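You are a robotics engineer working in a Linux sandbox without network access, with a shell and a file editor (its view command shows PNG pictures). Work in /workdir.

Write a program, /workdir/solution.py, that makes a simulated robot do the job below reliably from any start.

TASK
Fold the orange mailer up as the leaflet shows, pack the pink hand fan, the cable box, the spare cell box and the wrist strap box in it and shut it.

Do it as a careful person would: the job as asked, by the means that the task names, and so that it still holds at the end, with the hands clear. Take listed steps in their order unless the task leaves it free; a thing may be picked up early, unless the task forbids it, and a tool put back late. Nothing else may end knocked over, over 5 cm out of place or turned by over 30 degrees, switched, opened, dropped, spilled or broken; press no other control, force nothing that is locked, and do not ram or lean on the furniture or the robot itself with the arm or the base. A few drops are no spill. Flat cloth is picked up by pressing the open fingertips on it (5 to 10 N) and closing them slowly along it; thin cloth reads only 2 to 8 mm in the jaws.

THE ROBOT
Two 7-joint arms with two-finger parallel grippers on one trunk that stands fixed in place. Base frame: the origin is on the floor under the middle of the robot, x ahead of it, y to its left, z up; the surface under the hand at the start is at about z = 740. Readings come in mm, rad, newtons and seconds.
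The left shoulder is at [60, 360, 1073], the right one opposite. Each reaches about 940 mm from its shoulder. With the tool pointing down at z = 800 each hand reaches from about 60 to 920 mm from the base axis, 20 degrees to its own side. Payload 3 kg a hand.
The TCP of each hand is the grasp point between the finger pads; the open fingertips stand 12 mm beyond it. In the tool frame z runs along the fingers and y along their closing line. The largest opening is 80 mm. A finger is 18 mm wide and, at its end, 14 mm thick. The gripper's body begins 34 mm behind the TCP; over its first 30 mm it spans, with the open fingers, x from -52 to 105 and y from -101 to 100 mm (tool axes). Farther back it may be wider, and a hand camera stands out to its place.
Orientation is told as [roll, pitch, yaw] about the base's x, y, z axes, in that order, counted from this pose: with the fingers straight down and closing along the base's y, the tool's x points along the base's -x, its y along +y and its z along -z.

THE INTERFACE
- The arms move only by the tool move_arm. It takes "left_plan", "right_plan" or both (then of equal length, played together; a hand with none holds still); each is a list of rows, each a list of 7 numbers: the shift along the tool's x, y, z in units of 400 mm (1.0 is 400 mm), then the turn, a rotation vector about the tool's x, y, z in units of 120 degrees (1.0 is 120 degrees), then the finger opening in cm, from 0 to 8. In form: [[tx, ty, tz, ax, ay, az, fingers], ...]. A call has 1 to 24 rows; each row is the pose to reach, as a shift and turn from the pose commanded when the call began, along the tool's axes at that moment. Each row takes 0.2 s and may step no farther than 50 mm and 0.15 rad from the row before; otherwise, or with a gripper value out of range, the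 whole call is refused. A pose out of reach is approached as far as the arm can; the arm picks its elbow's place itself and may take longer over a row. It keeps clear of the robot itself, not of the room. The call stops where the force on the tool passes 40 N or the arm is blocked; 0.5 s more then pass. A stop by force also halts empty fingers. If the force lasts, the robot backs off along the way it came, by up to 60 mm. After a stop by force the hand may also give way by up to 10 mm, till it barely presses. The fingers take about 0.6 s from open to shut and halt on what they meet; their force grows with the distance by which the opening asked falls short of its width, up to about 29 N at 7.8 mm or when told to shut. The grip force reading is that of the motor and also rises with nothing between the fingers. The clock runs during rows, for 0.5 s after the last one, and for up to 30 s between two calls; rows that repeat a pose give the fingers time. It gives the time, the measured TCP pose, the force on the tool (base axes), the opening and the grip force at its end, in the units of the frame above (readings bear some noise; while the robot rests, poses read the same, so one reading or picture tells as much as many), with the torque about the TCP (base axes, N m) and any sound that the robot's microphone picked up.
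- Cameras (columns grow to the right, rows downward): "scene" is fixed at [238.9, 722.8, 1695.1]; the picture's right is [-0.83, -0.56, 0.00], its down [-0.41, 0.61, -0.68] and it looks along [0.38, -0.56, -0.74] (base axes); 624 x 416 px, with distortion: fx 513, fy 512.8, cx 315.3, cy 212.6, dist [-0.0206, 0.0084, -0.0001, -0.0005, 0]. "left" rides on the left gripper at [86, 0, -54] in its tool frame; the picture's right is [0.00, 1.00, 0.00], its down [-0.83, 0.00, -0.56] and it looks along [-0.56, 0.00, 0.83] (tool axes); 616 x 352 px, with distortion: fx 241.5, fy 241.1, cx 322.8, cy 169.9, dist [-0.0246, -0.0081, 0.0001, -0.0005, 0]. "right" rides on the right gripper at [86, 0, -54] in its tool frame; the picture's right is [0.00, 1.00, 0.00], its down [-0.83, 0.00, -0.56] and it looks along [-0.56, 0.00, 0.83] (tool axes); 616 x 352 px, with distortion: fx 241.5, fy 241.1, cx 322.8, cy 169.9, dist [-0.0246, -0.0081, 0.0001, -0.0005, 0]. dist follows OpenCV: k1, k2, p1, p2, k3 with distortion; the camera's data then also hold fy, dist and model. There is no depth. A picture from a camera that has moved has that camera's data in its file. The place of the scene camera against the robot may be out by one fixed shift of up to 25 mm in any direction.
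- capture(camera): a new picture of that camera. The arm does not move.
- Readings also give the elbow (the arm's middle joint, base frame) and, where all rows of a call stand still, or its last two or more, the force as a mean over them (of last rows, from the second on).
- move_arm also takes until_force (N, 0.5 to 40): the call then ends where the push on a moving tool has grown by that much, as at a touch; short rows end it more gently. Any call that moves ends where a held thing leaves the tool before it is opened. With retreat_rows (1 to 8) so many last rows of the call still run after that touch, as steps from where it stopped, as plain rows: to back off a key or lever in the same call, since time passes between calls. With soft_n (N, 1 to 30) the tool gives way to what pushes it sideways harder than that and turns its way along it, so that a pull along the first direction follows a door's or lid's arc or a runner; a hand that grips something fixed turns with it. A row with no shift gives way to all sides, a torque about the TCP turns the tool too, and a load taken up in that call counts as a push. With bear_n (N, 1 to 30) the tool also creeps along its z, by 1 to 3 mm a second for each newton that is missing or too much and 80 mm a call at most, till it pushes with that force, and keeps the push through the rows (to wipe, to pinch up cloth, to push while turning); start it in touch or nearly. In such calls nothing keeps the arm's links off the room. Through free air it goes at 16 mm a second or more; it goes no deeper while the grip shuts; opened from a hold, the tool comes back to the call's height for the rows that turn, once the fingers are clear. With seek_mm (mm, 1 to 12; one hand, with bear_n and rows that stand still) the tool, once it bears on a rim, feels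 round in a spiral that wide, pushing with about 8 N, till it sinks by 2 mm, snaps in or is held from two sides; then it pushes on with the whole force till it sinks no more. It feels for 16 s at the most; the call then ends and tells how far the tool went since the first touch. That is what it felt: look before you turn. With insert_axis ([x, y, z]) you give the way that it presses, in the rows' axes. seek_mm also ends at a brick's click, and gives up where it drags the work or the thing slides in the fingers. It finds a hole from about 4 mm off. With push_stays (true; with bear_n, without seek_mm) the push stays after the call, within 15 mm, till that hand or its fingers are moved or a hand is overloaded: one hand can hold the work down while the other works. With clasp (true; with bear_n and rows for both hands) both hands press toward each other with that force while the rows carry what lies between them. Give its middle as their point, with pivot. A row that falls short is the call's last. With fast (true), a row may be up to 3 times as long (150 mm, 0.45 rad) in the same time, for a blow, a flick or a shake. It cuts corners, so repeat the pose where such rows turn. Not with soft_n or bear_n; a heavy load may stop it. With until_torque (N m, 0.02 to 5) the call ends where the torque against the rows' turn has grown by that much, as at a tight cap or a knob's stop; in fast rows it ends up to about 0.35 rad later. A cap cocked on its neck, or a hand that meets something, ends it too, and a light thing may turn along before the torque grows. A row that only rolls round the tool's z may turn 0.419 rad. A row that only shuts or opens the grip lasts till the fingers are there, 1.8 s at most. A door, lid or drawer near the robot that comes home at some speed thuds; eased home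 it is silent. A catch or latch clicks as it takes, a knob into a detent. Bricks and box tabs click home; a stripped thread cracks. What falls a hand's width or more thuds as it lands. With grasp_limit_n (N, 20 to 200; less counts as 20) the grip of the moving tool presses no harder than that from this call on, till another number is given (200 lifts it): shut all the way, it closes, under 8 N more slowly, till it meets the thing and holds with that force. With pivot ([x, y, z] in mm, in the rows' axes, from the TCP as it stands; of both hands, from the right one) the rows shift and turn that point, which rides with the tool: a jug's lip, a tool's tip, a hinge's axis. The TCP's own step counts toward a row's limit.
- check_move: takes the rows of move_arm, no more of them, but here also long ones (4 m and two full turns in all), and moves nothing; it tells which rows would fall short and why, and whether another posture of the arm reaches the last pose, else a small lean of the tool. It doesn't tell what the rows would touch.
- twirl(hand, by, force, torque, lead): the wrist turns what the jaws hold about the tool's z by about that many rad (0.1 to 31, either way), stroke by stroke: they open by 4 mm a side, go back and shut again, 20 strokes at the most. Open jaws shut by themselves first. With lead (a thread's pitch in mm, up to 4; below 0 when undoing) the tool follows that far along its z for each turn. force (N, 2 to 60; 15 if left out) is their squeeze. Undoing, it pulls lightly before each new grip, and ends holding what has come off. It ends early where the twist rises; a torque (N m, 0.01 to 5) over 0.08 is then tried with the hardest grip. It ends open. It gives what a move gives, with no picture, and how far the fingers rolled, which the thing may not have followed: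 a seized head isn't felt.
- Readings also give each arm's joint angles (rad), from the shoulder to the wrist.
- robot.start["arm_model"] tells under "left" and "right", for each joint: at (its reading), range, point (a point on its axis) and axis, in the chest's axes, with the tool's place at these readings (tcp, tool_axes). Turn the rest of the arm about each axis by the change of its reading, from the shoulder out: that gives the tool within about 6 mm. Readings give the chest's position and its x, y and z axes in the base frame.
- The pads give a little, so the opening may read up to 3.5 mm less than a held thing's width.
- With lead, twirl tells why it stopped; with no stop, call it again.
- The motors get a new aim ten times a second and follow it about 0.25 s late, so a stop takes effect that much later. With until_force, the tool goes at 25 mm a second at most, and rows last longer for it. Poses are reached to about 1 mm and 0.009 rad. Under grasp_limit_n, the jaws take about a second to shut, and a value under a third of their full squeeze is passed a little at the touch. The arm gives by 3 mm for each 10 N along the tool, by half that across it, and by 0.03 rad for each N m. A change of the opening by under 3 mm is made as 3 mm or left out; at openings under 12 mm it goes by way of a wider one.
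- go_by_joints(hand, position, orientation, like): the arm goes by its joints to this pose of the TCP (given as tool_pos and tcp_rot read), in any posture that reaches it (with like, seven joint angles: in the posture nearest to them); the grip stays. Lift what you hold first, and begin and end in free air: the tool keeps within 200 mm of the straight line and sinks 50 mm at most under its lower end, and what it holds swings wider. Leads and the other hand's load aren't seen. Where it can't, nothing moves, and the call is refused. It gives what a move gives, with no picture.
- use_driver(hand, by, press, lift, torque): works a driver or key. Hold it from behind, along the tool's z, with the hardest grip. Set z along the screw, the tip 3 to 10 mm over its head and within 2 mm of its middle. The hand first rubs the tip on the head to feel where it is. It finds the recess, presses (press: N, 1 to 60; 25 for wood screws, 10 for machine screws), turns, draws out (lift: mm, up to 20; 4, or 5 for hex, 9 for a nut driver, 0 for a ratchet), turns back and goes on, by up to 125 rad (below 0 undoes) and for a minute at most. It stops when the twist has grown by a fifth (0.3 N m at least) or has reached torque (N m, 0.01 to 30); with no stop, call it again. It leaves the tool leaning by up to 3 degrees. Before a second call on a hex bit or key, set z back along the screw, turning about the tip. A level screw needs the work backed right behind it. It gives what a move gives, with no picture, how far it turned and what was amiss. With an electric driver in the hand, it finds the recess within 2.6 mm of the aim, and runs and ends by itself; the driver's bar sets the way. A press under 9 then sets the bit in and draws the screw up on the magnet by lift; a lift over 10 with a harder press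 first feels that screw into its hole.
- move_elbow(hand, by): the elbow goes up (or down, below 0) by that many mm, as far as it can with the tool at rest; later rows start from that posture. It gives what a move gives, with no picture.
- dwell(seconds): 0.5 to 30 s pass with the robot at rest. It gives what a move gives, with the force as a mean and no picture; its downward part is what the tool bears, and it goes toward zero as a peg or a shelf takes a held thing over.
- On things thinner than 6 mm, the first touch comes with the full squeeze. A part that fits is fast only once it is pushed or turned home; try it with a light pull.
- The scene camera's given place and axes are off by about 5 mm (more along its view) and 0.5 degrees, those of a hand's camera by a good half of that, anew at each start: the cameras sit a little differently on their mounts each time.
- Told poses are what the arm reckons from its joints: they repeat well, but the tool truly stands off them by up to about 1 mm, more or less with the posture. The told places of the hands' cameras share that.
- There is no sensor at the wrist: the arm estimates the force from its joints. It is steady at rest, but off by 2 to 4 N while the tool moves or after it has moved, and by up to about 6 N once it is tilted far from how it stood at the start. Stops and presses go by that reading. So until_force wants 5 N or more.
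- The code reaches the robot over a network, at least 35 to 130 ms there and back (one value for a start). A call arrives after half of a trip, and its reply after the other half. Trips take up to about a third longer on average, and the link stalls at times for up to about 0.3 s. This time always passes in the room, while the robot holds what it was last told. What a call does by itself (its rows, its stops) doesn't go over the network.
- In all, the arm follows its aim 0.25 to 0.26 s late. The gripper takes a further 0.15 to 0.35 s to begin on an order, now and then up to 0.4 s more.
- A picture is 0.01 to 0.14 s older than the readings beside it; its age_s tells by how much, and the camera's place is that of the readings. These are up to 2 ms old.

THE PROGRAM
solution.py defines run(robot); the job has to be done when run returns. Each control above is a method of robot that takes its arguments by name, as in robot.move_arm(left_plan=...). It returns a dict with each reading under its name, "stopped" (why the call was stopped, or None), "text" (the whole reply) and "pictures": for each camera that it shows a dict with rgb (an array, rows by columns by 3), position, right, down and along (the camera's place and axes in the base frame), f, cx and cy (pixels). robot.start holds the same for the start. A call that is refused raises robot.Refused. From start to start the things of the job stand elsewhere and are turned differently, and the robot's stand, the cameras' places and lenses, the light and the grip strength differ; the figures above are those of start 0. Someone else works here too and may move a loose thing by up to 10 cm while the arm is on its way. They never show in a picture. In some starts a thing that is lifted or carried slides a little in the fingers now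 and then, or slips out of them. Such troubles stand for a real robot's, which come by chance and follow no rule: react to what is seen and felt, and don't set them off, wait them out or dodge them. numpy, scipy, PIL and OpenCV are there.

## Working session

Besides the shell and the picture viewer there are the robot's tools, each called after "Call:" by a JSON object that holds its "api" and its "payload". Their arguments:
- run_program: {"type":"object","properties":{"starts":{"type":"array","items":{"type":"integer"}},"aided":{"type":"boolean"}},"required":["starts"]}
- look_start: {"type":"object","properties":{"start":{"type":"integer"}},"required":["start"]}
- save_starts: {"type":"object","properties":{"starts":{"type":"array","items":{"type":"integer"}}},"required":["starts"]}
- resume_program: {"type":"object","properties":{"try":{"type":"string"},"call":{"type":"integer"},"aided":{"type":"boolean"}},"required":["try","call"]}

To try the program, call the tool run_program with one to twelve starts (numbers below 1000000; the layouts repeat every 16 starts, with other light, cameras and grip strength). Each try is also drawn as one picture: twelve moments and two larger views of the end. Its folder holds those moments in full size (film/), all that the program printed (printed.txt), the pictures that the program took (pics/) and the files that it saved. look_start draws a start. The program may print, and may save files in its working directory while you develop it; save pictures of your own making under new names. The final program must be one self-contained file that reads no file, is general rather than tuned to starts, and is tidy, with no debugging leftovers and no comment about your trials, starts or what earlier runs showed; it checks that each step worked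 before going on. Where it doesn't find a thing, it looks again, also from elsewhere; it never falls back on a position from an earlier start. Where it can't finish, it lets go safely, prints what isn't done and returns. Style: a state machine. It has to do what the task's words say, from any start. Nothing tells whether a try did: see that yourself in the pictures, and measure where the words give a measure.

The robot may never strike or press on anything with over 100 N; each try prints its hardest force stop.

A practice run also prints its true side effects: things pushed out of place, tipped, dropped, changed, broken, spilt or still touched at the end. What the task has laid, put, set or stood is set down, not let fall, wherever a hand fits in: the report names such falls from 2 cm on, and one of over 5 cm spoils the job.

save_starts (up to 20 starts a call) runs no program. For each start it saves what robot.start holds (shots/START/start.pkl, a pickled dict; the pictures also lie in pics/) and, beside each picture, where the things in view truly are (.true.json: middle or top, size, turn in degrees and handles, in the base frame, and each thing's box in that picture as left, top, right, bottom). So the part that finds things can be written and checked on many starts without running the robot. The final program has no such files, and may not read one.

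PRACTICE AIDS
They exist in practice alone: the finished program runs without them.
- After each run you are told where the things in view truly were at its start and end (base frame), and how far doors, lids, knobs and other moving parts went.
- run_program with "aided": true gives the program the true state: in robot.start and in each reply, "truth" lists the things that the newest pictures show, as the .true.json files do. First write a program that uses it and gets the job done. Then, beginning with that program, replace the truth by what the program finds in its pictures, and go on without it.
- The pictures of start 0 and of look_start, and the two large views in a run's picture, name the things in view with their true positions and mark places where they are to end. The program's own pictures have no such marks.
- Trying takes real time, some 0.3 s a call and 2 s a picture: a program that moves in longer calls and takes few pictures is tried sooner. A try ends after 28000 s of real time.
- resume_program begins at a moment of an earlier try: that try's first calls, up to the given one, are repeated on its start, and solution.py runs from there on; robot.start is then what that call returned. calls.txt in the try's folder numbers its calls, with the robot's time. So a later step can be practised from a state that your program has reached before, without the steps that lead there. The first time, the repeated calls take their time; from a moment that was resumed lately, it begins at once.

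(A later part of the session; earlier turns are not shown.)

```bash
cd /workdir && cmp solution.py dev/old/solution_105.py && cmp solution.py runs/106_start335/solution.py && cmp solution.py runs/105_start312/solution.py && echo "identical to the file tried"
sed -n 1,30p solution.py; echo ...; grep -n -E "open\(|pickle|imread|imwrite|truth|sys\.|os\.|print\(|TODO|debug" solution.py; python -m pyflakes solution.py 2>&1 | head; echo "--- comments"; grep -n "#" solution.py | cut -c1-190
python - <<'E'
import ast,re
s=open('solution.py').read(); t=ast.parse(s)
names=[n.name for n in ast.walk(t) if isinstance(n,(ast.FunctionDef,ast.ClassDef))]+[x.id for n in t.body if isinstance(n,ast.Assign) for x in ast.walk(n.targets[0]) if isinstance(x,ast.Name)]+[(a.asname or a.name) for n in t.body if isinstance(n,(ast.Import,ast.ImportFrom)) for a in n.names]
print('unused:',[n for n in set(names) if len(re.findall(r'\b'+n+r'\b',s))<2])
E
```

```text
identical to the file tried
"""Fold the orange mailer, pack the fan and the three cartons into it and shut it.

The hand cameras find the blank by fitting a hinged model of it to its outline. The front
wall and the tuck are creased first and then serve as handles to bring the blank square to
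the robot; back wall, ears and side walls follow, then the goods, the wings and the lid.
After each step the mailer is looked at again, and the next step follows from what is seen.
Lengths are in mm and angles in degrees unless said otherwise.
"""
import re
from collections import Counter, namedtuple
from contextlib import suppress
from functools import partial
from itertools import chain, cycle, islice, product, takewhile

import cv2
import numpy as np
from scipy import ndimage
from scipy.spatial.transform import Rotation

HANDS = ("left", "right")
SIDES = (1, -1)
MIRROR = {"left": -1, "right": 1}
ROWS = 22                                    # per call, which keeps its turn under half a circle
TABLE_Z = 740.0
TIP = 12.0                                   # fingertips beyond the TCP
SHOULDER = {"left": np.array([60.0, 360.0]), "right": np.array([60.0, -360.0])}
TOOL_DOWN = np.diag([-1.0, 1.0, -1.0])
UP = np.array([0.0, 0.0, 1.0])


...
1676:                print("Backing off:", trouble)
1806:    def reopen(self, side):
1824:        print("Not done:", ", ".join(undone + ["the mailer is not shut"]))
python3.13: No module named pyflakes
--- comments
23:ROWS = 22                                    # per call, which keeps its turn under half a circle
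25:TIP = 12.0                                   # fingertips beyond the TCP
159:        self.trails = {}                     # the way that each loaded hand has come
309:            if self.holds(hand):             # after a stop the robot may have gone part of the way back by itself
322:# ---------------------------------------------------------------- the things
449:# ---------------------------------------------------------------- seeing
451:ANGLE_SPREAD = 20.0                          # how far a crease may be off its guess, degrees
523:            elif colour == "white":          # print is filled in, and less brightness will do in the shade
571:        # Upright faces are often too dark to tell, so edges on the table count less.
686:        taken = np.maximum.accumulate(taken, 0)          # what is behind a thing is not known
728:# ---------------------------------------------------------------- folding
729:# Poses are given in the mailer's frame, mirrored so that X points to the working hand.
730:# Card springs back by almost half, so each crease is bent well past square and held.
733:WALL, RIM = 76.5, 78.2                       # heights of the front and the side walls
1000:    # The box jerks as the wall snaps in, so the helper gives it play.
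1005:        with suppress(StepFailed):           # the wall is still in the jaws, so the work can go on
1013:            if arms.clicks > clicks:         # the tabs click on entering their slots; this seats them
1187:    except StepFailed:                       # a wing has come down on the helper's fingers
1214:        self.hold_trim = 0                   # how much farther out than it looks the held wall was felt to be
1325:# ---------------------------------------------------------------- planning
1326:# A zone is a list of boxes, in the mailer's frame, that the card or the hands will pass through.
1329:MIDDLE = vec(0, 59, 0)                       # the blank's centre of mass, and the centre of its turns
1331:# What a fold has to leave: spare reach, room from other things, and how far the arms may cross.
1523:# ---------------------------------------------------------------- packing
1524:# The gripper is as wide as the box, so it leans to bring its fingertips down to the floor.
1526:SLOTS = (-66, 21.5), (-13, 11), (47, -16)    # places for the cartons along the front wall, with the hand's lean at each
1632:    except StepFailed:                       # it may touch down early, having slid in the jaws or come on another carton
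1656:# ---------------------------------------------------------------- the state machine
unused: []
```

```bash
cd /workdir && for d in runs/105_* runs/106_*; do echo "$d force=$(grep -c 'force on the tool' $d/printed.txt) left=$(grep -c 'held thing left' $d/printed.txt) edge=$(grep -c 'edge slipped' $d/printed.txt) notdone=$(grep -c 'Not done' $d/printed.txt)"; done 2>&1 | grep -v "force=0 left=0 edge=0 notdone=0"; cat runs/105_*/printed.txt runs/106_*/printed.txt | sed -E 's/row [0-9]+//; s/at [0-9]+ N.*//' | sort | uniq -c
```

```text
runs/105_start313 force=1 left=0 edge=0 notdone=0
runs/105_start317 force=1 left=0 edge=0 notdone=0
runs/105_start321 force=1 left=1 edge=0 notdone=0
runs/106_start324 force=11 left=0 edge=1 notdone=0
runs/106_start325 force=2 left=0 edge=0 notdone=0
runs/106_start327 force=1 left=0 edge=0 notdone=0
runs/106_start329 force=2 left=5 edge=0 notdone=0
runs/106_start330 force=0 left=0 edge=1 notdone=0
runs/106_start331 force=0 left=0 edge=1 notdone=0
runs/106_start332 force=0 left=1 edge=0 notdone=0
runs/106_start333 force=1 left=0 edge=0 notdone=0
     14 Backing off: stopped in  (left hand): the force on the tool passed its limit 
      6 Backing off: stopped in  (right hand): the force on the tool passed its limit 
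      7 Backing off: stopped in  (right hand): the held thing left the tool; the commanded pose is now the measured one
      3 Backing off: the edge slipped off the fingers
      1 Backing off: the fingers found no edge to push on
      2 Backing off: the hand can't get at the spare cell box
      1 Backing off: the wrist strap box is no longer there
```

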